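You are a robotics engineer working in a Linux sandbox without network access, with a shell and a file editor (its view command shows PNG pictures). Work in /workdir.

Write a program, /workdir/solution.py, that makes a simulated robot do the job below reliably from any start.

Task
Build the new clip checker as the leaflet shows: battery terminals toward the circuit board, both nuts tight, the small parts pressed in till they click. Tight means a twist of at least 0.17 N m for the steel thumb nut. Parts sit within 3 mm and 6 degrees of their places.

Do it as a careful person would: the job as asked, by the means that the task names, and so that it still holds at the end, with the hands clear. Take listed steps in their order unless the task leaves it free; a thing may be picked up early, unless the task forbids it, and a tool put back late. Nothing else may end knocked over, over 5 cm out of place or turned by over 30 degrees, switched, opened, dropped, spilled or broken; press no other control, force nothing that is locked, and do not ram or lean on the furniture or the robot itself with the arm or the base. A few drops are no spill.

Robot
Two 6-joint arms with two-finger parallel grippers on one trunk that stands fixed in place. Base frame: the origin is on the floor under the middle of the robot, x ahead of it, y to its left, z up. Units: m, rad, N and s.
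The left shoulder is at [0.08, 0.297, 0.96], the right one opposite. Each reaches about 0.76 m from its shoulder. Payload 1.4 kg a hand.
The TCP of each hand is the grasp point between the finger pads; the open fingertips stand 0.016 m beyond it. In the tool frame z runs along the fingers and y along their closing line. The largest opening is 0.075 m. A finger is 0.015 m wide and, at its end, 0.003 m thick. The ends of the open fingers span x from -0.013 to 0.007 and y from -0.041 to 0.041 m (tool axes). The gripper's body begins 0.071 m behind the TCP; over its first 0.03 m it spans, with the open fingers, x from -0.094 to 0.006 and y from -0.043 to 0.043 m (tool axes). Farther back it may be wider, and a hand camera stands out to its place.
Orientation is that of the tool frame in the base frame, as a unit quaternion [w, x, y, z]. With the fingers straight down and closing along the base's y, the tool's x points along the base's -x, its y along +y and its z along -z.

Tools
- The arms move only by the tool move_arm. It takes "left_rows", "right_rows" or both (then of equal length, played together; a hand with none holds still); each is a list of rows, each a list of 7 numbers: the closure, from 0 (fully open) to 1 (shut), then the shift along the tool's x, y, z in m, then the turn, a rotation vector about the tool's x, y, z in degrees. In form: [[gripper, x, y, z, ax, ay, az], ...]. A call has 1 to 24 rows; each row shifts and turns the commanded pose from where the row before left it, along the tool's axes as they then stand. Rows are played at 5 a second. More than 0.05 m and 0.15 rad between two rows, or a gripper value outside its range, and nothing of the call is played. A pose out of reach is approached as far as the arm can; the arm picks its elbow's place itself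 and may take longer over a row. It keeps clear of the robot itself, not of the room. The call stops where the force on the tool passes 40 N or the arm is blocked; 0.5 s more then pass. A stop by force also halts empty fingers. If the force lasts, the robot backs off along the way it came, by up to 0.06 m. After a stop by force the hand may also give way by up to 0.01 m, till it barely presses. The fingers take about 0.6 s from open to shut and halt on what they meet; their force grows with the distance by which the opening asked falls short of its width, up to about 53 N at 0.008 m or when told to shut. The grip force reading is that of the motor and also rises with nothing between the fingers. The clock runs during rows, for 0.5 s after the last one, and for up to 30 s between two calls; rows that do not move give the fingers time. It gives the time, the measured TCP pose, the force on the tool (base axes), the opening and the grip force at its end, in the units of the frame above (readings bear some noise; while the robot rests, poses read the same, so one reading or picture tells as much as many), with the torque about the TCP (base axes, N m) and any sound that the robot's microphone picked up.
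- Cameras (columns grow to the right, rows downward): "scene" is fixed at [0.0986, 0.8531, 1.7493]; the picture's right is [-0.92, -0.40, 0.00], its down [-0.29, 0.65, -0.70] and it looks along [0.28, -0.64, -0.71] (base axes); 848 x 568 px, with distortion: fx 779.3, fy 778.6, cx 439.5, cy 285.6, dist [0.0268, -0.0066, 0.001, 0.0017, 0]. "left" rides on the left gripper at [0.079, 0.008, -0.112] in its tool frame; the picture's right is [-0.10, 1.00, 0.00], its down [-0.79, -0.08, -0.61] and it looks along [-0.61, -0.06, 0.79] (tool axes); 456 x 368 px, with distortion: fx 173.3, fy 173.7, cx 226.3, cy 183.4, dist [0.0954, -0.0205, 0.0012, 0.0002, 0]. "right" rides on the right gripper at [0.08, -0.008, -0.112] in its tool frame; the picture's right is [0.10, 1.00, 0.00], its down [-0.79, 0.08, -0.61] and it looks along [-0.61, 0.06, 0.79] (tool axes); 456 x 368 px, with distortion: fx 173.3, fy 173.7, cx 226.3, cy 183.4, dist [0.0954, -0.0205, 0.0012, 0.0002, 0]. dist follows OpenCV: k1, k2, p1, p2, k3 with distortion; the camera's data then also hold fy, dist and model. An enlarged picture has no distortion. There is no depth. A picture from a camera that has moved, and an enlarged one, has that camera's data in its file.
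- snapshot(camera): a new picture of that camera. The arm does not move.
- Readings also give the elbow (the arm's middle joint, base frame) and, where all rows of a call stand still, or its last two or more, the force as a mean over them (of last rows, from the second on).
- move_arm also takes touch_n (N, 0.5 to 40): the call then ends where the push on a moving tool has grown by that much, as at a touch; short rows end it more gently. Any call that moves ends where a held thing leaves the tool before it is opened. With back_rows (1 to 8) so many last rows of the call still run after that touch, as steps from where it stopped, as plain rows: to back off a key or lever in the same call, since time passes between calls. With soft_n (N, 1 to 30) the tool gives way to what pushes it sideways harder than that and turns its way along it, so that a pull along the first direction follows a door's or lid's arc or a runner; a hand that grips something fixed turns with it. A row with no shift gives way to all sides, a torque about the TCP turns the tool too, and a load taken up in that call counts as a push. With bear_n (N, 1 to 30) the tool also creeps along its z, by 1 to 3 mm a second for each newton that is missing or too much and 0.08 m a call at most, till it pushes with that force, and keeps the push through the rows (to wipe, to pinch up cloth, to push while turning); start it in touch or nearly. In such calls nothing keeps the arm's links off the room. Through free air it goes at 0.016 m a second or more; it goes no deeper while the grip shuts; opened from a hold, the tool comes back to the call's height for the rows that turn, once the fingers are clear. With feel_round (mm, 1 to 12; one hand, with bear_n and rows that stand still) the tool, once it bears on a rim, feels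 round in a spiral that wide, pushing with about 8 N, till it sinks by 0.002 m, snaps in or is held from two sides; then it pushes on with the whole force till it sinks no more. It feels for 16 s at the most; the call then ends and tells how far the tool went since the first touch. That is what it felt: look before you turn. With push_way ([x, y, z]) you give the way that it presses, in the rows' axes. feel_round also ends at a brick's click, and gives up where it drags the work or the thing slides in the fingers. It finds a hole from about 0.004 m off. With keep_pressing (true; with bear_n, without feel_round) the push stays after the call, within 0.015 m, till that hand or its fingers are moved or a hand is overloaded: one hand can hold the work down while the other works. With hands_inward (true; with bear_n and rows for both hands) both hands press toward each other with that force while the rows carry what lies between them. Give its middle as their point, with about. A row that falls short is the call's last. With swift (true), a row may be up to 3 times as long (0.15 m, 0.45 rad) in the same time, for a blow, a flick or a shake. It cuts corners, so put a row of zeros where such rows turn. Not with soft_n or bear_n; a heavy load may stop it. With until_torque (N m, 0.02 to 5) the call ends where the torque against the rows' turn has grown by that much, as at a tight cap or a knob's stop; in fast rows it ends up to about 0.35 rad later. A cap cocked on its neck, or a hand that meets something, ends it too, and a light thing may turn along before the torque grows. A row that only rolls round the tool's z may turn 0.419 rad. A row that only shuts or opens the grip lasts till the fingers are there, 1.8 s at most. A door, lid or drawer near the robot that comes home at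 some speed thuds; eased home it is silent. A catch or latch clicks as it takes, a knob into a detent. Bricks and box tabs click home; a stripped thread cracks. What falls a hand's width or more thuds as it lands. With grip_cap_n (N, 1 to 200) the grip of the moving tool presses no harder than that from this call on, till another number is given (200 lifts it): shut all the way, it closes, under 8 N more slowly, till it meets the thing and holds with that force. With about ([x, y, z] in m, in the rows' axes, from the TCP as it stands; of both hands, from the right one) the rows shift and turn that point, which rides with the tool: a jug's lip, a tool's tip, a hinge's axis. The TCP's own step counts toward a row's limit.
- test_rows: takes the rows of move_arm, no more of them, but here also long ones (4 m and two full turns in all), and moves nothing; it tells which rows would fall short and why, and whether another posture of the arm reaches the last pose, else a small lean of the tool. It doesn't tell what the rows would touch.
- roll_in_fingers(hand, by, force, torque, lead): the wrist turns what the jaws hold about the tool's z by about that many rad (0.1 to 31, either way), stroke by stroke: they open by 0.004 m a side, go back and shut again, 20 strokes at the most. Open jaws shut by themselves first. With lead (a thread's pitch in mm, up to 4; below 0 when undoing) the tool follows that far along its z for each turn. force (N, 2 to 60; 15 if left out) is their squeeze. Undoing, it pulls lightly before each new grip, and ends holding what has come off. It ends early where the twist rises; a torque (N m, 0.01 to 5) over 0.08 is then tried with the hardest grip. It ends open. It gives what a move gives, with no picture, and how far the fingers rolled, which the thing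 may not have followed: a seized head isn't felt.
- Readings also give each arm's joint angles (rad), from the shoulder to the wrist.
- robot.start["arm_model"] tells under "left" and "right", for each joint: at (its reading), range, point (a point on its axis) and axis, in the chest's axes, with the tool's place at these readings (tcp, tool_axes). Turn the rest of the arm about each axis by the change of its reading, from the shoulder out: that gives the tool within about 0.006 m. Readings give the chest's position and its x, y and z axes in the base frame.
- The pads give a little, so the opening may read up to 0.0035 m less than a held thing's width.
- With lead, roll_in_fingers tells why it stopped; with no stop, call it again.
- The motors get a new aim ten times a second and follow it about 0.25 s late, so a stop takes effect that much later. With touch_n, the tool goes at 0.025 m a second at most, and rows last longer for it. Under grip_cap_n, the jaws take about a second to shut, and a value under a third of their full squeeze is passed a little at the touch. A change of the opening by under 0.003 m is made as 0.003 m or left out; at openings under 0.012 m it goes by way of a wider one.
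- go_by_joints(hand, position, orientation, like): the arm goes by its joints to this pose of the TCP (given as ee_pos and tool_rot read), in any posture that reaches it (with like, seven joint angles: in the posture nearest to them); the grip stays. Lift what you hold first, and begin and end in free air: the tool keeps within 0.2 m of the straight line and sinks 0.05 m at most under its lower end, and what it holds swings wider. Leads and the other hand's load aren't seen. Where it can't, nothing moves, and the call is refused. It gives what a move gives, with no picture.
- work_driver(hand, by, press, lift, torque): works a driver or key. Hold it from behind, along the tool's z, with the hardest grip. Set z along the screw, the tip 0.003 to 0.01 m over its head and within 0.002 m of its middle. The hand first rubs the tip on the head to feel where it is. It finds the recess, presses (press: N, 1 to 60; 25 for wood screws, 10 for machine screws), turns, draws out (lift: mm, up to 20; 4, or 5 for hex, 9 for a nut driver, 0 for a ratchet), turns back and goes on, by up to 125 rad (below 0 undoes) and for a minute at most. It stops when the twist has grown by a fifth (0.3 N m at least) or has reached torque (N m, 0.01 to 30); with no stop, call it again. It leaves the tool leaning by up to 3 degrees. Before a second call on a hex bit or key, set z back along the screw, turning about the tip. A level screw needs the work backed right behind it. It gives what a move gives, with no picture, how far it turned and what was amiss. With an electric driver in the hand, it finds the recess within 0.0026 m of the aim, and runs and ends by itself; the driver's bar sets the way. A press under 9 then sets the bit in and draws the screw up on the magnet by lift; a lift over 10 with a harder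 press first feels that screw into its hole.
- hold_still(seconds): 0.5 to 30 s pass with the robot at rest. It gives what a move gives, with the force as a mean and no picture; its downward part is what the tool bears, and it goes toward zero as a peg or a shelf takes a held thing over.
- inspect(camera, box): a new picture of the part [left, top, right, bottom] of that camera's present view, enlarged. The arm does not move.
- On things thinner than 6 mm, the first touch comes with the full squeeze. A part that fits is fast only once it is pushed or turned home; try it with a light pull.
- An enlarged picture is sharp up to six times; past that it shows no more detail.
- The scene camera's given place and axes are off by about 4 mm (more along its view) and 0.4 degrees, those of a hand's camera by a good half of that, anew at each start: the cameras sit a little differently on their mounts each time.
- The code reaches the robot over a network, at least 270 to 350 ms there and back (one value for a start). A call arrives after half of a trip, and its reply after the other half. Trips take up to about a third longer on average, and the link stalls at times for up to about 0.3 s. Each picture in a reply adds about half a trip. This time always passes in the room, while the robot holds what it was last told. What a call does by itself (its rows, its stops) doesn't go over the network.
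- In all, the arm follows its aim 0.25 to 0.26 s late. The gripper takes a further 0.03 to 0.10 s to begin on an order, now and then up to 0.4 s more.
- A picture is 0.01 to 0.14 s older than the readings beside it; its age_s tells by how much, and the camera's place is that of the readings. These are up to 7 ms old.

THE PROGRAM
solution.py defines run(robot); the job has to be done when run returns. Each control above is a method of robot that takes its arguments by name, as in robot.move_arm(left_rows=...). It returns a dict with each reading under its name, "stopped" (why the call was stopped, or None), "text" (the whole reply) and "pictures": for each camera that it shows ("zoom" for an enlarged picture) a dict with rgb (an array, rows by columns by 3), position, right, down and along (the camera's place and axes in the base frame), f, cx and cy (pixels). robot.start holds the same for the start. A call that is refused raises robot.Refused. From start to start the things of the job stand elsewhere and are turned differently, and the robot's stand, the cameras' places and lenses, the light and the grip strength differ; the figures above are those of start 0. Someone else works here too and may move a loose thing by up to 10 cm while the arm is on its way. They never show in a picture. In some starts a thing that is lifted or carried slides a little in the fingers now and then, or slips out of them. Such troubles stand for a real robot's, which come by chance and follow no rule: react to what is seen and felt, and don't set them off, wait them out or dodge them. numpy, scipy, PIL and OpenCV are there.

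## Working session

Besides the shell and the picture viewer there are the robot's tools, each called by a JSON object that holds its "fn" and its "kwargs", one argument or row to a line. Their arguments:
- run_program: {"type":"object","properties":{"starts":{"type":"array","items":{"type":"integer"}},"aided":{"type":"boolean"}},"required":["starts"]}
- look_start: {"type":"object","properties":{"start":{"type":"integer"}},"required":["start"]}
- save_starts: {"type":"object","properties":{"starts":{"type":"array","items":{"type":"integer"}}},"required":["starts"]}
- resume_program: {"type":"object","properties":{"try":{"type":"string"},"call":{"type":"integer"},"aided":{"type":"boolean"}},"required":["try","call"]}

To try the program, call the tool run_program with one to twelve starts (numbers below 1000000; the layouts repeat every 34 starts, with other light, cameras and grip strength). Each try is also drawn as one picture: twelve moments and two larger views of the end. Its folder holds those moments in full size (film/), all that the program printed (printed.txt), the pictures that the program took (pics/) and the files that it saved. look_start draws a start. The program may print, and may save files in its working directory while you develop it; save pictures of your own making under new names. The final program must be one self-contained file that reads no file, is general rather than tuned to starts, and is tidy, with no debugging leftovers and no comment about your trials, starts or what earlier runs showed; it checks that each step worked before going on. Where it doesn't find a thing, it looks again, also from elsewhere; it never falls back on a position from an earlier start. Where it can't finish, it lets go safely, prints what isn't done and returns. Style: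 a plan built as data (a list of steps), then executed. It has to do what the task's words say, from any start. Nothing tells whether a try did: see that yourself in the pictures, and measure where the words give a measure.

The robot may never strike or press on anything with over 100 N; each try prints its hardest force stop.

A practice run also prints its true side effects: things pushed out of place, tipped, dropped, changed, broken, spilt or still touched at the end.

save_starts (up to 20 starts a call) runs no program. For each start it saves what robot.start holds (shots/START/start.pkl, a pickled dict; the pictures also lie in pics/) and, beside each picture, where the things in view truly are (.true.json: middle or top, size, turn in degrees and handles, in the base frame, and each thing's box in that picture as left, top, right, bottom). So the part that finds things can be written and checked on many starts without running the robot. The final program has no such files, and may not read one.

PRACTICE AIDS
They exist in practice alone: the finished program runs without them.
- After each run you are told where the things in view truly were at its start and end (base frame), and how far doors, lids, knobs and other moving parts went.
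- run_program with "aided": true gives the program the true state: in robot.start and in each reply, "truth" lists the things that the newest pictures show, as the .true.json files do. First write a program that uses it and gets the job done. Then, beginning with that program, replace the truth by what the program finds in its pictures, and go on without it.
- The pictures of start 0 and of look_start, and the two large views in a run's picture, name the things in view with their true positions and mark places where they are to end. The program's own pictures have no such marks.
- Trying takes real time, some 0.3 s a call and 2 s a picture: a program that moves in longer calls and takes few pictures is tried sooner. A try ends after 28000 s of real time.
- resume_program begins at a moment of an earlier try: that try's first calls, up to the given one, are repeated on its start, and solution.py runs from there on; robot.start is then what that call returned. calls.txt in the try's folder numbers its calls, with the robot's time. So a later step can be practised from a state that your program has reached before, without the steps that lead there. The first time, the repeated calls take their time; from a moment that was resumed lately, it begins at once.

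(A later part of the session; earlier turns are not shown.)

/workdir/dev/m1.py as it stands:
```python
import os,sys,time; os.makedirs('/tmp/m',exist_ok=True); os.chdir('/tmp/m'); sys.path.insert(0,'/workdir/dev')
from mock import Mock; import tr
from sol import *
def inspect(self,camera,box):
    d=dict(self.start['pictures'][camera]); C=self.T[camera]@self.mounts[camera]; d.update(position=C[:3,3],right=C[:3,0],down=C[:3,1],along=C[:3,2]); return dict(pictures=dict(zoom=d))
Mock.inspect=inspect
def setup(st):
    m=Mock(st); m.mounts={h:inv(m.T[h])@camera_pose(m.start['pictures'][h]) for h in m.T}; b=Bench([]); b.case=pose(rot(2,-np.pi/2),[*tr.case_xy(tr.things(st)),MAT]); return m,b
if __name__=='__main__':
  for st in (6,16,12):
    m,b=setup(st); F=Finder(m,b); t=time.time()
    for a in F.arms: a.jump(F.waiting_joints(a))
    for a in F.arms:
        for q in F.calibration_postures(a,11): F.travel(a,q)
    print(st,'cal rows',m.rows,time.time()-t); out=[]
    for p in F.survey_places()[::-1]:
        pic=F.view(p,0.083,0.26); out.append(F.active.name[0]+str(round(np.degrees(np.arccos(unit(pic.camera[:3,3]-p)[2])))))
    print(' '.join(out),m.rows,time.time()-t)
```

```bash
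cd /workdir/dev/src; cat h_* i_*
```

```text
# ---------------------------------------------------------------- Choosing grips

LEANS = np.add.outer([0, 90, 180, 270], [0, 10, 20, 28, 35, 40, 45, 50, 55, 62, 70, 80]).ravel() * DEG
REGRIP, HOVER, STROKE_STEP, NUT_WIDTH = 6.0, 35 * MM, 8, 24.4 * MM


@lru_cache(None)
def grips(kind):
    """The ways to take a kind of part: the tool's poses in the part's frame, the widths, and how poor each hold is."""
    found = []
    for axis in range(kind.round, 2 if kind.floor else 3):
        size, middle, e = np.array(kind.grip, float), np.array(kind.grip_at, float), np.roll(np.eye(3), -axis, 0)
        if kind.round and axis == 1:
            size[0] = 4
        elif kind.round:
            size, middle = np.array([4, 4, (kind.shape.high - kind.shape.low)[2] / MM]), np.zeros(3)
        half = e[1:] @ size / 2
        face = middle + (grid(*[np.linspace(-1, 1, 25)[1::2]] * 2) * half) @ e[1:]
        turns = [np.c_[np.cross(y, z), y, z] for y in (e[0], -e[0])
                 for z in np.cos(LEANS)[:, None] * e[1] + np.sin(LEANS)[:, None] * e[2]]
        asides = np.arange(-4, 6, 1.5) if kind.round else [-3, 0, 3, 6] + [-10, 13] * int(half.max() > 13)
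        for R in np.swapaxes(kind.distinct(np.swapaxes(turns, 1, 2)), 1, 2):
            for aside, depth in grid(asides, np.arange(-5, 8, 2)):
                tip = middle + R @ (aside, 0, depth)
                x, _, z = ((face - tip) @ R).T
                touch = ((z < -1) & (z > -34) & (x < 5.5) & (x > 0.84 * z - 4.5)).reshape(12, 12)
                touch = (touch & touch.all(1, keepdims=True) if kind.round else touch).ravel()
                area = 4 * half.prod() * touch.mean()
                if area > 10 and (not kind.floor or tip[2] - 6.5 * abs(R[2, 0]) > kind.floor):
                    lever = norm((face[touch].mean(0) - middle) * (1, 1, 0.3))
                    found.append((pose(R, tip * MM - R[:, 2] * FINGERTIP), size[axis] * MM, 40 / area + (lever / 8) ** 2))
    return [np.array(column) for column in zip(*found)]


def way_out(tools):
    """The direction in which the open fingers leave a part: as steeply up as their closing line allows."""
    return unit(UP - tools[..., :3, 1] * tools[..., 2:3, 1])


def effort(arm, relief, tools, width):
    """The cost of gripping or letting go in each of the tool's poses (infinite if it cannot be), and the opening."""
    cost, opening = np.full(len(tools), np.inf), np.full(len(tools), np.nan)
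    tips = grid([-5.5 * MM, 6.5 * MM], [-width / 2, width / 2], [FINGERTIP])
    use = np.nonzero(relief.gap(relief.exact, tools, tips) > 1.5 * MM)[0]
    for z in (0, HOVER):
        use = use[arm.leeway(shift(z=z) @ tools[use]) > 0.05]
    elbow = inverse(arm.side, shift(z=HOVER) @ tools[use])[:, 2]
    for chunk in np.array_split(np.arange(len(use)), len(use) // 1000 + 1):
        T = tools[use[chunk]]
        ends, rest = relief.room(arm, T, width, relief.exact)
        strain = (np.maximum(1 - elbow[chunk], 0) / 0.3) ** 2 + 5 * (1 + T[:, 2, 2]) + (T[:, 2, 1] / 0.25) ** 2
        strain += np.maximum(10 * MM - rest, 0) / (5 * MM) + np.where((ends > 1.5 * MM) & (rest > 3 * MM), 0, np.inf)
        tip, eye = (T @ (0, 0, 0.008, 1))[:, :3], (T @ arm.eye)[:, :3, 3] + HOVER * UP
        sight = tip + np.linspace(0.1, 0.7, 25)[:, None, None] * (eye - tip)
        strain += 1.5 * (sight[..., 2] < relief.height(relief.exact, sight)).any(0)
        body = move(T, grid([-94, -44, 6], [-66, 66], [-62, -80, -98]) * MM)
        shelf = np.maximum(body[..., 0] - SHELF_FRONT, body[..., 2] - SHELF_TOP).min(1)
        strain += np.where(shelf > 0, np.maximum(20 * MM - shelf, 0) / (6 * MM), np.inf)
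        left = np.isfinite(strain)
        for spare, layer, fine in ((16, relief.wide, 0), (16, relief.near, 0.7), (8, relief.near, 1.5), (6, relief.exact, 4)):
            clear = np.nonzero(left)[0]
            clear = clear[relief.gap(layer, T[clear], hand_points(round(width / MM) + spare)[0]) > 1.5 * MM]
            cost[use[chunk][clear]], opening[use[chunk][clear]] = strain[clear] + fine, width + spare * MM
            left[clear] = False
    return cost, opening


def longest_stroke(arms, relief, T):
    """The arm, and its tool's poses in a nut's frame, that turn the nut at T furthest clockwise in one grip."""
    turns, options = pose(rot(2, -np.arange(0, 360, STROKE_STEP) * DEG)), []
    for arm, lean in itertools.product(arms, range(-10, 56, 5)):
        R = leaning(0, lean)
        tip = np.array([0.145 * lean - 2.3, 0, 6 * abs(R[2, 0]) - 3]) * MM
        seats = turns @ pose(R, tip - R @ (0.5 * MM, 0, FINGERTIP))
        costs = effort(arm, relief, T @ seats, NUT_WIDTH + 4 * MM)[0]
        for first, count in itertools.product(range(len(turns)), range(4, 21)):
            stroke = np.arange(first, first + count) % len(turns)
            options.append(((count - 1) / (1 + 0.06 * costs[stroke].max()), arm, seats[stroke]))
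    worth, arm, seats = max(options, key=lambda option: option[0])
    if worth == 0:
        raise Hopeless('no arm can turn the nut')
    return arm, seats


def pushing_pose(arms, relief, top, width, failed):
    """The arm, its tool's pose and the point of it that push best on a top, with the fingertips so far apart."""
    axes = leaning(*grid(np.arange(0, 360, 10), np.arange(-10, 51, 5)).T)
    points = np.c_[np.interp(axes[:, 2, 0], (-0.1, 0.1), (6.5, -5.5)), [(0, 16)] * len(axes)] * MM
    tools, costs = pose(axes, top - (axes @ points[..., None])[..., 0]), []
    for arm in arms:
        levers = point_rates(arm.side, arm.rough_joints(tools), FINGERTIP * UP)[:, 3:, 2]
        cost = effort(arm, relief, tools, width)[0] + (norm(levers, axis=1) / 0.03) ** 2
        costs.append(cost + sum(3 * np.exp(6 * (np.sum(axes * T[:3, :3], (1, 2)) - 3)) for by, T in failed if by is arm))
    a, k = np.unravel_index(np.argmin(costs), np.shape(costs))
    if np.isinf(costs[a][k]):
        raise Hopeless('no arm can press there')
    return arms[a], tools[k], points[k]


@dataclass
class Grip:
    """An arm, its tool's pose in the part's frame before and after the fingers shut, and their gap in both states.

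    origin is the tool's pose where it takes the part.
    """
    arm: Arm
    approach: np.ndarray
    seat: np.ndarray
    opening: float
    width: float
    origin: np.ndarray


class Route:
    """How a part gets to its goal, where it may be tilted by one of the tilts: directly, or by way of the mat."""

    def __init__(self, arms, bench, part, goal, tilts):
        self.arms, self.part, self.kind, self.relief = arms, part, part.kind, bench.relief(part)
        self.seats, self.widths, self.flaws = grips(self.kind)
        self.alike = pose(self.kind.symmetry)
        self.goals, self.fines = self.tilted(goal @ self.alike, tilts)
        self.finish = (self.efforts(self.goals, 0.25)[0] + self.fines[:, None, None]).min(0) + self.flaws

    def tilted(self, poses, tilts):
        """The poses, also tilted a little about their lowest points, and a fine for each."""
        turns = [(np.eye(3), 0)] + [(rot(axis, sign * tilt * DEG), tilt / 3) for tilt in tilts
                                    for axis, sign in grid([0, 1], [1, -1])]
        turns, fines = (np.array(column) for column in zip(*turns))
        R = poses[:, None, :3, :3] @ turns
        before, after = (-(M[..., 2, :] @ self.kind.shape.points.T).min(-1, keepdims=True) for M in (R[:, :1], R))
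        lever = (R @ poses[:, None, 2, :3, None])[..., 0] * before
        places = poses[:, None, :3, 3] + lever * (1, 1, 0) + (after - before) * UP
        return pose(R, places).reshape(-1, 4, 4), np.tile(fines, len(poses))

    def efforts(self, poses, skew):
        """Costs and openings by pose, arm and grip; the closing line may slope by the sine skew."""
        costs, openings = np.full((2, len(poses), len(self.arms), len(self.seats)), np.inf, np.float32)
        slope, fall = (poses[:, 2, :3] @ self.seats[:, :3, axis].T for axis in (1, 2))
        for width in np.unique(self.widths):
            p, g = np.nonzero((fall < -0.55) & (abs(slope) < skew) & (self.widths == width))
            for a, arm in enumerate(self.arms):
                costs[p, a, g], openings[p, a, g] = effort(arm, self.relief, poses[p] @ self.seats[g], width)
        return costs, openings

    @cached_property
    def stages(self):
        """Poses on the mat to put the part down in, the cost of going on from each, and of going there by each grip."""
        kind, relief, poses = self.kind, self.relief, []
        turns = kind.orientations(20)
        upright = [(R @ self.alike[:, :3, :3])[..., 2, 2].max(-1) for R in (turns[:, None], self.part.pose[:3, :3])]
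        turns = turns[upright[0] > min(upright[1], 0.9) - 0.8]
        room = cv2.distanceTransform((abs(relief.exact - MAT) < 0.1 * MM).astype(np.uint8), cv2.DIST_L2, 3)
        for _ in range(7):
            cell = np.array(np.unravel_index(np.argmax(room), room.shape))
            if room[tuple(cell)] > 25:
                poses += list(kind.resting(turns, relief.CORNER + cell * MM, MAT))
            cv2.circle(room, cell[::-1].tolist(), 70, 0, -1)
        poses = np.array(poses).reshape(-1, 4, 4)
        poses = poses[relief.gap(relief.wide, poses, kind.shape.bulk) > -1 * MM]
        takes, gives = np.zeros((2, len(poses), *self.finish.shape), np.float32)
        for k, T in enumerate(poses):
            alike, fines = self.tilted(T @ self.alike, (10,) * int(T[2, 2] > 0.9))
            costs = self.efforts(alike, 0.1)[0]
            takes[k], gives[k] = costs[fines == 0].min(0), (costs + fines[:, None, None]).min(0)
        onward = self.finish
        for _ in range(4):
            values = (takes + onward).min((1, 2)) + REGRIP
            onward = np.minimum(self.finish, (gives + values[:, None, None]).min(0, initial=np.inf) + self.flaws)
        return poses, values, onward

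    def take(self):
        """The best grip for the part as it lies; it may have to swivel a little into the fingers."""
        T = self.part.pose
        if self.kind.round:
            T = T @ pose(rot(2, np.arctan2(T[2, 1], T[2, 0])))
        swivels = np.repeat([0, -15, 15], len(self.alike))
        poses = nudge(T, np.outer(swivels * DEG, np.r_[0, 0, 0, UP])) @ np.resize(self.alike, (len(swivels), 4, 4))
        costs, openings = self.efforts(poses, 0.55)
        costs += abs(swivels)[:, None, None] / 4
        for arm, tool in self.part.failed:
            likeness = np.einsum('pij,gjk,ik->pg', poses[:, :3, :3], self.seats[:, :3, :3], tool[:3, :3], optimize=True)
            costs[:, self.arms.index(arm)] += 3 * np.exp(6 * (likeness - 3))
        onward = self.finish if (costs + self.finish).min() < 2 * REGRIP else self.stages[2]
        p, a, g = np.unravel_index(np.argmin(costs + onward), costs.shape)
        self.cost = (costs + onward)[p, a, g]  # dev
        self.parts = np.array([costs[p, a, g], self.flaws[g], self.finish[a, g] - self.flaws[g], swivels[p]])  # dev
        if np.isinf((costs + onward)[p, a, g]):
            raise Trouble(f'there is no way to bring the {self.part.name} to its place')
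        self.direct = self.finish[a, g] <= onward[a, g]
        self.part.pose = T @ self.alike[p % len(self.alike)]
        tool = poses[p] @ self.seats[g]
        return Grip(self.arms[a], inv(self.part.pose) @ tool, self.seats[g], float(openings[p, a, g]), self.widths[g], tool)

    def give(self, grip):
        """Where to put the part that is truly held so: its pose, whether that is the goal, and the opening."""
        def best(poses, fines):
            tools = poses @ grip.seat
            use = np.nonzero((tools[:, 2, 2] < -0.5) & (abs(tools[:, 2, 1]) < 0.3))[0]
            costs, openings = effort(grip.arm, self.relief, tools[use], grip.width)
            k = np.argmin(np.r_[costs + fines[use], np.inf])
            return (costs[k] + fines[use[k]], poses[use[k]], openings[k]) if len(use) else (np.inf, None, None)

        cost, T, opening = best(self.goals, self.fines)
        if np.isfinite(cost) and (self.direct or cost < REGRIP):
            return T, True, opening
        stages, values, _ = self.stages
        poses, fines = self.tilted((stages[:, None] @ self.alike).reshape(-1, 4, 4), (6, 12))
        cost, T, opening = best(poses, fines + np.repeat(np.minimum(values, 100), len(poses) // max(len(stages), 1)))
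        if np.isinf(cost):
            raise Trouble(f'there is no room to put the {self.part.name} down')
        return T, False, opening
# ---------------------------------------------------------------- Picking up and putting down

def raised(tool, by=HOVER):
    return shift(*way_out(tool) * by) @ tool


class Handler(Finder):
    """Takes parts and puts them down, each time by what the hand's own camera shows just before."""

    def sight_part(self, arm, part, expected, tilt=1.5):
        """Where this arm sees a part that should lie about at the expected pose."""
        shape = part.kind.shape
        picture = self.picture(arm, expected[:3, 3], shape.radius + 12 * MM, self.bench.things(part))
        spread = deviation((5, 5, 3), (tilt, tilt, 3))
        guesses = [nudge(expected, np.r_[0, 0, z * MM, 0, 0, yaw * DEG]) for z, yaw in grid([-4, 0, 4], [-3, 0, 3])]
        fit = locate(shape, guesses, [picture], 14 * MM, spread, 4)
        fit = polish(shape, fit, [picture], spread, deviation(0.6, 0.03 / shape.radius), 5, pose(expected[:3, :3], fit.pose[:3, 3]))
        trace_fit('sight ' + part.name, shape, fit, [picture], 'moved', offset(expected, fit.pose) / deviation(1, 1))  # dev
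        if fit.share < 0.4:
            part.lose()
            raise Trouble(f'the {part.name} is not where it was')
        return fit.pose

    def sight_held(self, part, grip):
        """Finds how the part truly sits in the fingers."""
        arm, shape = grip.arm, part.kind.shape
        if abs(arm.opening - grip.width + 1.5 * MM) > 3.5 * MM:
            raise Trouble(f'the {part.name} is not held as planned')
        expected = arm.pose @ inv(grip.seat)
        picture = self.picture(arm, expected[:3, 3], shape.radius + 8 * MM, self.bench.things(part))
        options = dict(spread=deviation((2, 0.5, 2), (1.5, 6, 1.5)), axes=arm.pose[:3, :3], prior=expected)
        guesses = [nudge(expected, np.r_[0, 0, 0, arm.pose[:3, 1] * turn * DEG]) for turn in (0, -4, 4, -9, 9)]
        fit = best_of([refine(shape, expected, [picture], **options),
                       locate(shape, guesses, [picture], 5 * MM, keep=3, **options)])
        fit = polish(shape, fit, [picture], jolt=deviation((0.6, 0.2, 0.6), np.array([0.01, 0.03, 0.01]) / shape.radius), tries=6, **options)
        trace_fit('held ' + part.name, shape, fit, [picture], 'moved', np.kron(np.eye(2), arm.pose[:3, :3].T) @ offset(expected, fit.pose) / deviation(1, 1), 'opening', arm.opening)  # dev
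        if fit.share < 0.3:
            raise Trouble(f'the {part.name} does not show between the fingers')
        grip.seat, part.pose = inv(fit.pose) @ arm.pose, fit.pose

    def fit_case(self, picture):
        """The case's pose as a picture shows it."""
        shape, case, spread = self.bench.assembly, self.bench.case, deviation(2, 0.4)
        fit = polish(shape, refine(shape, case, [picture], spread), [picture], spread, deviation(0.7, 0.2), 3, case)
        if fit.share < 0.4:
            fit = best_of([fit, locate(shape, [case], [picture], 20 * MM, spread, 1)])
        trace_fit('case', shape, fit, [picture], 'moved', offset(case, fit.pose) / deviation(1, 1))  # dev
        if fit.share < 0.28:
            raise Trouble('the case does not show where it was')
        return fit.pose

    def sight_case(self, arm, point, radius):
        """The case's pose as this arm sees it round a point of it."""
        return self.fit_case(self.picture(arm, point, radius, self.bench.things()[1:]))

    def measure(self, part, expected):
        """Finds a part that was put into the case, by pictures from two sides that are each aligned on the case."""
        bench, shape, arm = self.bench, part.kind.shape, self.active
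        part.pose, border = expected, 32 * MM
        pictures = [self.picture(arm, expected[:3, 3], shape.radius + border, bench.things(part))]
        for k in range(2):
            if k:
                self.close_view(part.kind, expected, pictures, border, part)
            picture, screens = pictures[k], pictures[k].screens
            picture.screens = screens[-1:] + [shape.front_faces(picture.view @ expected)]
            hand = inv(picture.camera) @ self.active.pose
            picture.stand(bench.case @ inv(self.fit_case(picture)) @ picture.camera)
            picture.hide_behind(bench.things(part) + [(fingers(self.active.opening), picture.camera @ hand)])
        options = dict(spread=deviation(2, 3), slack=0.2 * MM, prior=expected)
        fit = polish(shape, refine(shape, expected, pictures, **options), pictures, tries=8,
                     jolt=deviation(1, 0.04 / shape.radius), **options)
        trace_fit('measure ' + part.name, shape, fit, pictures, 'off', offset(inv(bench.case) @ expected, inv(bench.case) @ part.kind.nearest(fit.pose, expected)) / deviation(1, 1))  # dev
        part.pose = fit.pose
        if fit.share < 0.36:
            part.lose()
            raise Trouble(f'the {part.name} does not show where it was put')

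    def pick(self, part, grip):
        arm = grip.arm
        self.travel(arm, arm.joints_for(raised(grip.origin)))
        arm.open_to(grip.opening)
        tool = self.sight_part(arm, part, part.pose) @ grip.approach
        if norm(offset(grip.origin, tool)[:3]) > 9 * MM:
            part.lose()
            raise Trouble(f'the {part.name} has moved')
        grip.origin = tool
        arm.glide(raised(tool, 16 * MM))
        arm.settle(raised(tool, 16 * MM), 1.5 * MM)
        arm.glide(tool, 4 * MM)
        arm.settle(tool, 1.0 * MM, tries=4)
        trace('  at grip: miss', offset(tool, arm.pose) / deviation(1, 1), 'F', arm.force)  # dev
        if norm(arm.miss(tool, FINGERTIP * UP)) > 3.5 * MM:
            raise Trouble(f'the fingers do not get round the {part.name}')
        arm.shut(part.kind.squeeze)
        trace('  shut: opening', arm.opening * 1e3, 'of', grip.width * 1e3, 'moved', offset(tool, arm.pose) / deviation(1, 1), 'grip force', STATE['last'][arm.name + '_finger_force'])  # dev
        arm.glide(raised(arm.pose))
        self.sight_held(part, grip)

    def hover(self, part, grip, T):
        """Carries the part to above the pose T."""
        self.travel(grip.arm, grip.arm.joints_for(shift(z=HOVER) @ T @ grip.seat), (part, inv(grip.seat)))
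        self.sight_held(part, grip)

    def let_go(self, part, grip, opening):
        arm = grip.arm
        arm.bear(0, arm.pose, np.zeros(3))
        part.pose = arm.pose @ inv(grip.seat)
        arm.open_to(opening)
        arm.glide(raised(arm.pose))

    def put_aside(self, part, grip, T, opening):
        """Puts the held part down on the mat, to take it anew."""
        arm, kind = grip.arm, part.kind
        self.hover(part, grip, T)
        tool = T @ grip.seat
        arm.glide(shift(z=7 * MM) @ tool)
        arm.lower(tool, 8 * MM, inv(grip.seat)[:3, 3])
        self.let_go(part, grip, opening)
        flat = kind.levelled(part.pose, 60)
        part.pose = kind.resting(flat[:3, :3], flat[:3, 3], MAT)
        seen = self.sight_part(arm, part, part.pose)
        part.pose = kind.resting(kind.levelled(seen, 60)[:3, :3], seen[:3, 3], MAT)

    def give_up_grip(self, part, grip):
        """After trouble: brings back what the hand still holds, frees the hand, and forgets where the part is."""
        arm = grip.arm
        part.failed.append((arm, grip.origin))
        with suppress(Trouble):
            if arm.holding:
                self.travel(arm, arm.joints_for(shift(z=HOVER) @ grip.origin), (part, inv(grip.seat)))
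                arm.glide(shift(z=15 * MM) @ grip.origin)
                arm.lower(grip.origin, 2 * MM, FINGERTIP * UP)
                self.let_go(part, grip, max(grip.opening, arm.opening + 10 * MM))
        if arm.closure == 1:
            part.pose = arm.pose @ inv(grip.seat)
        part.lose()
        self.back_off(arm)

    def back_off(self, arm):
        """Lets go and lifts the hand clear."""
        with suppress(Trouble):
            if arm.holding:
                arm.open_to(arm.opening + 10 * MM)
            if arm.pose[2, 3] < MAT + 0.09:
                arm.glide(raised(arm.pose, 25 * MM))
            arm.open_to(max(arm.opening, 30 * MM))
```

```bash
cd /workdir/dev/src; cat j_* k_*; cd ..; cat build.py devtools.py x_build.py ed.py
```

```text
# ---------------------------------------------------------------- Fitting the parts

# How far above its place a part rests before it is fixed in each way.
RISE = {'lay': 0.0, 'press': 1.5 * MM, 'screw': 6 * MM}
PECKS = np.array([(0, 0), (1, 0.3), (-0.7, 0.8), (-0.3, -1), (0.8, -0.9), (0, 0)]) * MM
NUT_TORQUE, PITCH = 0.24, 1 * MM


class Builder(Handler):
    """Carries out the steps of the plan."""

    def place_of(self, step):
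        """The pose that a step's part is to have, in the case's frame."""
        return self.bench.seats[step.host] @ shift(*np.array(step.place) * MM - KINDS[step.part].shape.low[2] * UP)

    def sits(self, step, part, rise, slack=1.0):
        """Whether a part sits straight in its place, or above it by no more than rise."""
        goal = self.bench.case @ self.place_of(step)
        miss = offset(goal, part.kind.nearest(part.pose, goal))
        tilt = slack * (2.5 if step.fixing == 'lay' else 7) * DEG
        return norm(miss[:2]) < 2.7 * MM and miss[2] < rise + slack * 1.4 * MM and norm(miss[3:]) < tilt

    def insert(self, step, part, grip, T):
        """Lowers the held part to the pose T, anew if it lands on a rim. Gives the tool's pose there."""
        arm, seat, reach = grip.arm, inv(self.bench.case) @ T, 0.04 + 0.7 * part.kind.shape.radius
        self.hover(part, grip, T)
        case, depth, highest = self.sight_case(arm, T[:3, 3], reach), step.depth * MM - RISE[step.fixing], 0
        for k, aside in enumerate(PECKS):
            arm.glide(shift(z=depth + 7 * MM) @ case @ seat @ grip.seat, 5 * MM)
            self.sight_held(part, grip)
            case = self.sight_case(arm, T[:3, 3], reach)
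            tool, foot = case @ seat @ grip.seat, move(inv(grip.seat), part.kind.shape.low[2] * UP)
            arm.settle(shift(*aside, depth + 4.5 * MM) @ tool, 0.8 * MM, foot)
            height = arm.lower(shift(*aside) @ tool, 3 * MM, foot)
            trace('  lowered', height * 1e3, 'miss', arm.miss(tool, foot) * 1e3)  # dev
            if height < max((2.6 + 0.3 * k) * MM, highest - depth + 1 * MM):
                return tool
            highest = max(highest, height)
        raise Trouble(f'the {part.name} does not go into its place')

    @staticmethod
    def press(arm, tool, point, most):
        """Pushes down harder and harder, till something snaps."""
        for force in range(8, most + 1, 4):
            if 'snap' not in arm.heard:
                arm.bear(force, tool, point)
                trace('    press', force, arm.miss(tool, point) * 1e3, offset(tool, arm.pose)[3:] / DEG, 'F', arm.force, 'lag', arm.ordered - arm.joints)  # dev

    def bring(self, step, part):
        """Takes a part to its place, or to where it can be gripped better. Tells whether it snapped in."""
        goal = shift(z=RISE[step.fixing]) @ self.bench.case @ self.place_of(step)
        route = Route(self.arms, self.bench, part, goal, (4, 8) if step.depth < 4 else (3,))
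        grip = route.take()
        arm = grip.arm
        trace('ROUTE', part.name, arm.name, 'cost', route.cost, route.parts, 'direct', route.direct, 'lean', np.arccos(min(-grip.origin[2, 2], 1)) / DEG, 'opening', grip.opening, 'tip', move(grip.seat, FINGERTIP * UP) * 1e3)  # dev
        arm.heard = ''
        try:
            self.pick(part, grip)
            T, final, opening = route.give(grip)
            trace('  give', final, T[:3, 3] * 1e3, 'tilt', np.arccos(min(abs(T[2, 2]), 1)) / DEG, 'lean', np.arccos(-(T @ grip.seat)[2, 2]) / DEG, 'opening', opening, 'q', arm.joints_for(T @ grip.seat))  # dev
            if not final:
                self.put_aside(part, grip, T, opening)
                return False
            tool = self.insert(step, part, grip, T)
            if step.fixing == 'press':
                arm.shut(200)
                with suppress(Trouble):
                    self.press(arm, tool, move(inv(grip.seat), part.kind.shape.low[2] * UP), 28)
            self.let_go(part, grip, opening)
        except Trouble:
            self.give_up_grip(part, grip)
            raise
        if step.fixing == 'press' and 'snap' in arm.heard:
            return True
        self.measure(part, goal)
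        return False

    def push_home(self, step, part):
        """Presses a part that stands in its socket with the fingertips. Tells whether it snapped in."""
        shape = part.kind.shape
        top, opening = part.pose[:3, 3] + (shape.high[2] - 0.5 * MM) * UP, 0.45 * min(part.kind.grip[:2]) * MM
        arm, tool, point = pushing_pose(self.arms, self.bench.relief(part), top, opening, part.failed)
        part.failed.append((arm, tool))
        self.travel(arm, arm.joints_for(raised(tool, 20 * MM)))
        arm.open_to(opening + 2 * MM)
        tool = self.sight_case(arm, top, 0.05) @ inv(self.bench.case) @ tool
        arm.heard = ''
        with suppress(Trouble):
            arm.glide(raised(tool, 6 * MM), 5 * MM)
            arm.settle(raised(tool, 6 * MM), 1 * MM, point)
            if arm.lower(tool, 5 * MM, point) > -5 * MM:
                self.press(arm, tool, point, 40)
            arm.bear(0, arm.pose, point)
        self.back_off(arm)
        if 'snap' not in arm.heard:
            self.measure(part, part.pose)
        return 'snap' in arm.heard

    def screw_down(self, step, part):
        """Turns a nut that sits on its stud, stroke by stroke. Tells whether it is down and tight."""
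        goal = self.bench.case @ self.place_of(step)
        arm, seats = longest_stroke(self.arms, self.bench.relief(part), goal)
        turns, opening, stops = (len(seats) - 1) * STROKE_STEP / 360, NUT_WIDTH + 11 * MM, 0
        T = part.pose = shift(z=part.pose[2, 3] - goal[2, 3]) @ goal
        trace('STROKE', arm.name, turns * 360, 'lean', np.arccos(-seats[0][2, 2]) / DEG)  # dev
        self.travel(arm, arm.joints_for(raised(T @ seats[0])))
        arm.open_to(opening)
        T = pose(goal[:3, :3], self.sight_part(arm, part, T)[:3, 3])
        arm.glide(raised(T @ seats[0], 16 * MM))
        arm.settle(raised(T @ seats[0], 16 * MM), 1.5 * MM)
        arm.glide(T @ seats[0], 4 * MM)
        for _ in range(int(7 / turns) + 4):
            arm.settle(T @ seats[0], 1.5 * MM, tries=3)
            arm.shut(200)
            if abs(arm.opening - NUT_WIDTH + 2 * MM) > 3 * MM:
                raise Trouble('the fingers miss the nut')
            path = arm.joints_for(shift(z=np.linspace(0, -turns * PITCH - 1 * MM, len(seats))) @ T @ seats)
            stops = stops + 1 if arm.twist(path[1:], NUT_TORQUE) else 0
            trace('  stroke', stops, 'miss', offset(T @ seats[-1], arm.pose) / deviation(1, 1), 'F', arm.force, 'M', arm.moment)  # dev
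            arm.open_to(opening)
            if stops == 2:
                break
            arm.sweep(np.r_[[arm.ordered], path[np.argmin(norm(path - arm.joints, axis=1))::-1]])
            T = shift(z=-turns * PITCH * (not stops)) @ T
            T = shift(*(self.sight_part(arm, part, T) - T)[:3, 3] / 3) @ T
        arm.glide(raised(arm.pose))
        self.measure(part, shift(z=min(T[2, 3] - goal[2, 3], RISE['screw']) * (stops < 2)) @ goal)
        return stops == 2 and self.sits(step, part, 1 * MM)

    def choose(self, step):
        """The loose part for a step: one that is known to lie near its place, if there is a choice."""
        goal = self.bench.case @ self.place_of(step)
        return min((part for part in self.bench.parts if part.name == step.part),
                   key=lambda part: np.inf if part.pose is None else norm((part.pose - goal)[:3, 3]))

    def carry_out(self, step):
        """Works on a step from whatever the cameras show, till its part is fixed in its place."""
        part, done = self.choose(step), False
        for attempt in range(14):
            try:
                if part.pose is None:
                    self.find_again(part)
                if not self.sits(step, part, RISE[step.fixing] * 1.3, 1 + attempt / 12):
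                    done = self.bring(step, part)
                elif step.fixing == 'press':
                    done = self.push_home(step, part)
                else:
                    done = step.fixing == 'lay' or self.screw_down(step, part)
            except Trouble as trouble:
                print(f'{step.part}: {trouble}')
                trace('TROUBLE', trouble)  # dev
                self.back_off(self.active)
            if done:
                self.bench.build_in(part, self.place_of(step))
                return
        raise Hopeless(f'the {step.part} does not get fixed in its place')

    def withdraw(self):
        """Takes the hands clear of the work."""
        if self.active is not None:
            self.back_off(self.active)
            with suppress(Trouble):
                self.activate(None)
# ---------------------------------------------------------------- The plan

@dataclass(frozen=True)
class Step:
    """Brings a part to a place on its host (mm: x, y and the height of its foot) and fixes it there in some way.

    depth is how far the part goes down after its foot has reached the rim or the pegs that guide it.
    """
    part: str
    host: str
    place: tuple
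    depth: float
    fixing: str


PLAN = [
    Step('battery', 'case', (-34, -26, 4), 3, 'lay'),
    Step('ballast', 'case', (-35, 26, 4), 3, 'lay'),
    Step('circuit board', 'case', (31, 0, 10), 9, 'lay'),
    Step('buzzer', 'circuit board', (14, -14.1, 2), 5, 'press'),
    Step('relay', 'circuit board', (14, 21, 2), 5, 'press'),
    Step('panel', 'case', (0, 0, 38), 16, 'lay'),
    Step('nut', 'case', (-70, 12, 41.7), 12.3, 'screw'),
    Step('nut', 'case', (70, 12, 41.7), 12.3, 'screw'),
    Step('key top', 'panel', (19, -43, 3.5), 5, 'press'),
    Step('rocker', 'panel', (-35, -37, 3.5), 5, 'press'),
    Step('nest', 'panel', (-25, 18, 3.5), 11, 'press'),
    Step('red lens', 'panel', (22, -16, 3.5), 5, 'press'),
    Step('green lens', 'panel', (22, 12, 3.5), 5, 'press'),
    Step('orange lens', 'panel', (22, 40, 3.5), 5, 'press'),
]


def run(robot):
    builder, to_do = Builder(robot, Bench([Part(step.part) for step in PLAN])), list(PLAN)
    try:
        builder.get_bearings()
        builder.survey()
        while to_do:
            builder.carry_out(to_do[0])
            to_do.pop(0)
        print('The clip checker is built.')
    except (Trouble, Hopeless) as reason:
        print(f'Stopped, because {reason}. Not fitted: {", ".join(step.part for step in to_do)}.')
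    finally:
        builder.withdraw()
import sys,glob,re
"""build.py [final | tail.py]"""
arg=sys.argv[1] if len(sys.argv)>1 else ''
src='\n\n'.join(open(f).read().strip('\n')+'\n' for f in sorted(glob.glob('/workdir/dev/src/*.py')))
if arg=='final': src=''.join(l for l in src.splitlines(True) if not l.rstrip().endswith('# dev'))
else:
    src=src.replace("\nMM = 1e-3","\nimport sys; sys.path.insert(0, '/workdir/dev')\nfrom devtools import *\nMM = 1e-3",1)
    open('/workdir/dev/sol.py','w').write(src)
    if arg and arg!='lib': src+='\n\n'+open(arg).read()
compile(src,'solution.py','exec')
if arg!='lib': open('/workdir/solution.py','w').write(src)
print(len(src.splitlines()),'lines')
"""hooks for lines tagged # dev"""
import os,pickle,time,numpy as np,cv2
np.set_printoptions(precision=2,suppress=True,linewidth=250)
STATE=dict(clock=0,calls=0,pics=0,fits=0,t0=time.time(),last=None)
def trace(*a):
    with open('log.txt','a') as f: print(f"[{STATE['clock']:.0f}s c{STATE['calls']}]",*[round(float(x),4) if isinstance(x,(float,np.floating)) else x for x in a],file=f)
def trace_call(arm,reply):
    STATE['clock']=reply['clock']; STATE['last']=reply
    extra=[l for l in reply['text'].split('\n') if not l.startswith(('clock','left','right','chest'))]
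    if extra or reply['stopped']: trace('  TEXT',extra,reply['stopped'])
def trace_picture(arm,p):
    STATE['pics']+=1; p.number=STATE['pics']; p.arm=arm.name
    os.makedirs('seen',exist_ok=True)
    pickle.dump(dict(rgb=p.rgb,f=p.f,centre=p.centre,camera=p.camera,tool=arm.pose,opening=arm.opening,arm=arm.name,white=arm.white,joints=arm.joints,ordered=arm.ordered),open(f'seen/{p.number}.pkl','wb'))
def overlay(p,items,s=1.5,pad=45):
    im=cv2.resize((255*(p.rgb/255.)**0.7).astype(np.uint8),None,fx=s,fy=s,interpolation=cv2.INTER_CUBIC); allpx=[]
    for k,(sh,T) in enumerate(items):
        px=p.outline(sh,T,4.0)[1]; allpx.append(px)
        for x,y in ((px+0.5)*s-0.5).round().astype(int): im[y:y+2,x:x+2]=[(255,0,255),(255,255,0),(0,255,0)][k%3]
    px=np.concatenate(allpx)*s
    if pad and len(px):
        lo=np.maximum(px.min(0)-pad*s,0).astype(int); hi=(px.max(0)+pad*s).astype(int); im=im[lo[1]:hi[1],lo[0]:hi[0]]
    return im
def trace_fit(tag,shape,fit,pictures,*more):
    STATE['fits']+=1; os.makedirs('fits',exist_ok=True); T=fit.pose
    trace(f"fit{STATE['fits']}",tag,'pics',[p.number for p in pictures],f'share {fit.share:.2f} len {fit.length:.0f} at',(T[:3,3]*1e3).round(1),f'tilt {np.degrees(np.arccos(np.clip(T[2,2],-1,1))):.1f}',*more)
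    for k,p in enumerate(pictures): cv2.imwrite(f"fits/{STATE['fits']}_{k}.jpg",overlay(p,[(shape,T)])[...,::-1],[1,93])
MATCHES=[]
def trace_match(name,fit,miss,pictures): MATCHES.append((name,fit,miss,pictures))
def start_no(): return int(os.getcwd().split('start')[-1].split('_')[0])
class Counted:
    def __init__(s,r):
        s.r=r; s.start=r.start; s.Refused=r.Refused; fn=f'/workdir/cache/pics{start_no()}.pkl'
        if {'left','right'}<=set(r.start.get('pictures',{})): pickle.dump(r.start['pictures'],open(fn,'wb'))
        else: s.start=dict(r.start,pictures=pickle.load(open(fn,'rb')) if os.path.exists(fn) else pickle.load(open(f'/workdir/shots/{start_no()}/start.pkl','rb'))['pictures'])
    def __getattr__(s,n):
        f=getattr(s.r,n)
        def g(**k): STATE['calls']+=1; return f(**k)
        return g
def save_state(F,fn):
    pickle.dump(dict(case=F.bench.case,white={a.name:a.white for a in F.arms},arms={a.name:(a.faults,a.eye) for a in F.arms},parts=[(p.name,p.pose) for p in F.bench.parts],lofts=F.bench.assembly.lofts,seats=F.bench.seats,
        live={a.name:(a.ordered,a.in_step,a.closure,a.squeeze) for a in F.arms},active=F.active and F.active.name,calls=STATE['calls'],step=STATE.get('step')),open(fn,'wb'))
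def load_state(F,fn,live=False):
    S=pickle.load(open(fn,'rb')); b=F.bench; b.case=S['case']; P=type(b.parts[0])
    b.parts=[P(n,T) for n,T in S['parts']]
    if 'lofts' in S: b.assembly=type(b.assembly)(*S['lofts']); b.seats=S['seats']
    for a in F.arms:
        a.faults,a.eye=S['arms'][a.name]; a.white=S['white'][a.name]
        if live:
            a.ordered,a.in_step,a.closure,a.squeeze=S['live'][a.name]
            if S['active']==a.name: F.active=a
        else: a.jump(F.waiting_joints(a)); a.open_to(0.075)
    return S
def checkpoint(F,k): STATE['step']=k; os.makedirs('state',exist_ok=True); save_state(F,f'state/{k}.pkl')
def resume(F,where):
    run,k=where; S=load_state(F,f'/workdir/runs/{run}/state/{k}.pkl',True); STATE['calls']=S['calls']; return k
def run(robot):
    import traceback
    robot=Counted(robot)
    F=Builder(robot,Bench([Part(s.part) for s in PLAN])); cache=f'/workdir/cache/{start_no()}.pkl'
    try:
        first=0
        if RESUME: first=resume(F,RESUME)
        elif os.path.exists(cache) and CACHE: load_state(F,cache); F.active=F.arms[0]
        else:
            F.get_bearings(); F.survey(); save_state(F,cache)
        for k,step in enumerate(PLAN):
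            if k<first or k not in STEPS: continue
            trace('STEP',k,step.part,'cpu',time.process_time(),'real',time.time()-STATE['t0']); checkpoint(F,k)
            F.carry_out(step); checkpoint(F,k+1)
        trace('DONE cpu',time.process_time(),'real',time.time()-STATE['t0'])
    except Exception: trace(traceback.format_exc()); print('failed')
    F.withdraw()
RESUME=None; STEPS=range(14); CACHE=True
def sub(f,a,b,n=1):
    f='/workdir/dev/src/'+[x for x in __import__('os').listdir('/workdir/dev/src') if x.startswith(f)][0]
    s=open(f).read(); assert s.count(a)>=1,(f,a); open(f,'w').write(s.replace(a,b,n))
def cut(f,a,b,new):
    """replace from the start of a up to (not including) b; b=None: to the end"""
    f='/workdir/dev/src/'+[x for x in __import__('os').listdir('/workdir/dev/src') if x.startswith(f)][0]
    s=open(f).read(); i=s.index(a); j=len(s) if b is None else s.index(b,i+1); open(f,'w').write(s[:i]+new+s[j:])
```

View /workdir/start0/pics/000_scene.png

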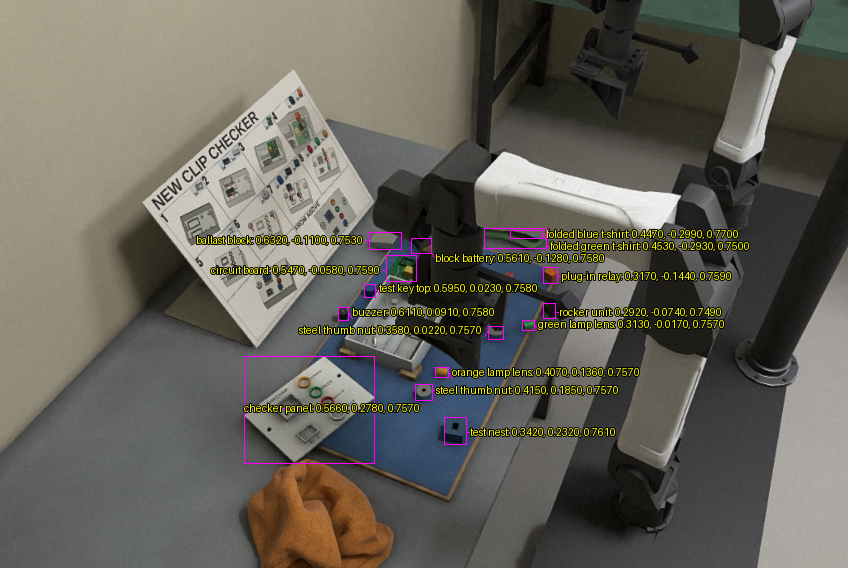

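```bash
cd /workdir/dev; cat m2.py; cat t36.py; cat sv.py; cat lg.sh; ls ../runs | tail -20; ls ../cache ../cache_old 2>/dev/null; df -h /workdir | tail -1; free -m
```

```text
"""dry run of all steps with stubbed vision: m2.py START.."""
import os,sys,time; os.makedirs('/tmp/m',exist_ok=True); os.chdir('/tmp/m'); sys.path.insert(0,'/workdir/dev')
from m1 import *
import sol,pickle
class Dry(Builder):
    def sight_part(s,arm,part,expected,tilt=0): return expected
    def sight_held(s,part,grip): part.pose=grip.arm.pose@inv(grip.seat)
    def sight_case(s,*a): return s.bench.case
    def measure(s,part,expected): part.pose=expected
    def pick(s,part,grip): s.robot.width=grip.width-1.5e-3; super().pick(part,grip)
    def screw_down(s,step,part): s.robot.width=0.0225; s.robot.strokes=0; return super().screw_down(step,part)
    def insert(s,step,part,grip,T): s.robot.snap=step.part!='rocker'; r=super().insert(step,part,grip,T); return r
    def push_home(s,step,part): s.robot.snap=True; s.robot.width=0; return super().push_home(step,part)
    def find_again(s,part): raise Hopeless('lost '+part.name)
class M(Mock):
    width=0; snap=False; strokes=0
    def move_arm(s,**k):
        r=Mock.move_arm(s,**k); r['text']='heard: snap' if s.snap else ''; r['stopped']=None
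        for h in ('left','right'): r[h+'_gripper_width']=max(r[h+'_gripper_width'],s.width)
        if 'until_torque' in k:
            s.strokes+=1
            if s.strokes>3: r['stopped']='the torque grew'
        return r
low=Arm.lower
Arm.lower=lambda s,T,beyond,point: low(s,T,0.0005,point)
for st in map(int,sys.argv[1:]):
    open('log.txt','w'); m=M(st); m.mounts={h:inv(m.T[h])@camera_pose(m.start['pictures'][h]) for h in m.T}
    F=Dry(m,Bench([Part(s.part) for s in PLAN])); load_state(F,f'/workdir/cache/{st}.pkl'); F.active=F.arms[0]; out=[]
    for step in PLAN:
        t=time.time(); n=m.rows
        try: F.carry_out(step); out.append(f'{step.part[:6]} {m.rows-n}r {time.time()-t:.0f}s')
        except Hopeless as e:
            out.append(f'{step.part} FAIL {e}'); p=F.choose(step); F.bench.build_in(p,F.place_of(step))
    F.withdraw(); print(st,' | '.join(out),flush=True); os.rename('log.txt',f'log{st}.txt')
from sv import *
E=[]
for s in range(20):
    S=pickle.load(open(f'/workdir/shots/{s}/start.pkl','rb')); c=S['pictures']['scene']; xy=np.array(tr.case_xy(tr.things(s)))
    K=np.array([[c['f'],0,c['cx']],[0,c.get('fy',c['f']),c['cy']],[0,0,1]]); K2=K.copy(); K2[1,1]=K2[0,0]; K2[:2]*=2; K2[:2,2]+=0.5
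    m=cv2.initUndistortRectifyMap(K,np.array(c['dist']),None,K2,(c['rgb'].shape[1]*2,c['rgb'].shape[0]*2),cv2.CV_32FC1)
    p=Picture(cv2.remap(c['rgb'],*m,cv2.INTER_CUBIC),K2[0,0],K2[:2,2],camera_pose(c),np.full(3,128.))
    T=pose(rot(2,-np.pi/2),[xy[0]+0.01,xy[1]-0.008,MAT]); sp=deviation((15,15,0.01),(0.5,0.5,1))
    fit=locate(CASE,[T],[p],0.04,sp,1); fit=polish(CASE,fit,[p],sp,deviation((2,2,0),0.3),6)
    e=(fit.pose[:2,3]-xy)*1e3; print(s,np.round(c['position'],2),f'{fit.share:.2f} {fit.length:.0f}',e.round(1),round((fit.pose[2,3]-MAT)*1e3,1))
    if fit.share>0.3: E.append(e)
print(np.sqrt(np.mean(np.square(E),0)),len(E))
"""survey data helpers"""
import pickle,glob,sys,time,os
os.environ.setdefault('OMP_NUM_THREADS','1'); os.environ.setdefault('OPENBLAS_NUM_THREADS','1')
os.makedirs('/tmp/m',exist_ok=True); os.chdir('/tmp/m'); sys.path.insert(0,'/workdir/dev')
from sol import *
import tr
from cs import sheet
NAMES={'ballast block':'ballast','block battery':'battery','circuit board':'circuit board','checker panel':'panel','plug-in relay':'relay','buzzer':'buzzer','test nest':'nest','rocker unit':'rocker','test key top':'key top','orange lamp lens':'orange lens','green lamp lens':'green lens','red lamp lens':'red lens','steel thumb nut':'nut'}
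RUNS={int(r.split('start')[1]):r for r in sorted(glob.glob('/workdir/runs/01[01]_start*')) if os.path.exists(r+'/survey.pkl')}
def seen(run,n,white=None):
    d=pickle.load(open(f'{run}/seen/{n}.pkl','rb')); p=Picture(d['rgb'],d['f'],d['centre'],d['camera'],white[d['arm']] if white else d['white']); p.number=n; p.arm=d['arm']; p.tool=d['tool']; p.opening=d['opening']
    p.hand=(fingers(d['opening']),d['tool'])
    return p
def truth(st,case):
    M=case@inv(pose(rot(2,-np.pi/2),[*tr.case_xy(tr.things(st)),MAT]))
    return [(NAMES[t['name']],move(M,np.array(t['centre'],float)),t) for t in tr.parts(st)]
def survey(st):
    S=pickle.load(open(RUNS[st]+'/survey.pkl','rb'))
    return S,[seen(RUNS[st],n,S['white']) for n in range(S['first'],S['last']+1)],truth(st,S['case'])
#!/bin/bash
# lg.sh RUN t0 t1 : compact log between two sim times
awk -v a=$2 -v b=$3 '{t=substr($1,2)+0} t>=a && t<=b' /workdir/runs/$1/log.txt | grep -v "TEXT \['stops so far: [0-9]*\(, the hardest at [0-9]* N\)\?'\] None" | { if [ -z "$4" ]; then grep -v '    lower '; else cat; fi; } | sed -e 's/ c[0-9]*\]/]/' -e 's/ pics//' -e 's/ opening 0\.0/ o/' -e "s/'\] stopped.*//" | tr -s ' ' | cut -c1-${W:-175}
024_start8
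025_start17
025_start8
026_start1
026_start17
026_start19
026_start8
027_start8
028_start0
028_start1
028_start10
028_start11
028_start13
028_start16
028_start17
028_start4
028_start8
029_start17
029_start4
030_start17
../cache:
1.pkl
10.pkl
13.pkl
16.pkl
17.pkl
4.pkl
pics0.pkl
pics1.pkl
pics10.pkl
pics11.pkl
pics13.pkl
pics16.pkl
pics17.pkl
pics19.pkl
pics4.pkl
pics8.pkl

../cache_old:
1.pkl
16.pkl
17.pkl
19.pkl
6.pkl
8.pkl
/dev/vda        252G  5.0G   77G   7% /
               total        used        free      shared  buff/cache   available
Mem:            3984         333        3692          13         165        3651
Swap:              0           0           0
```

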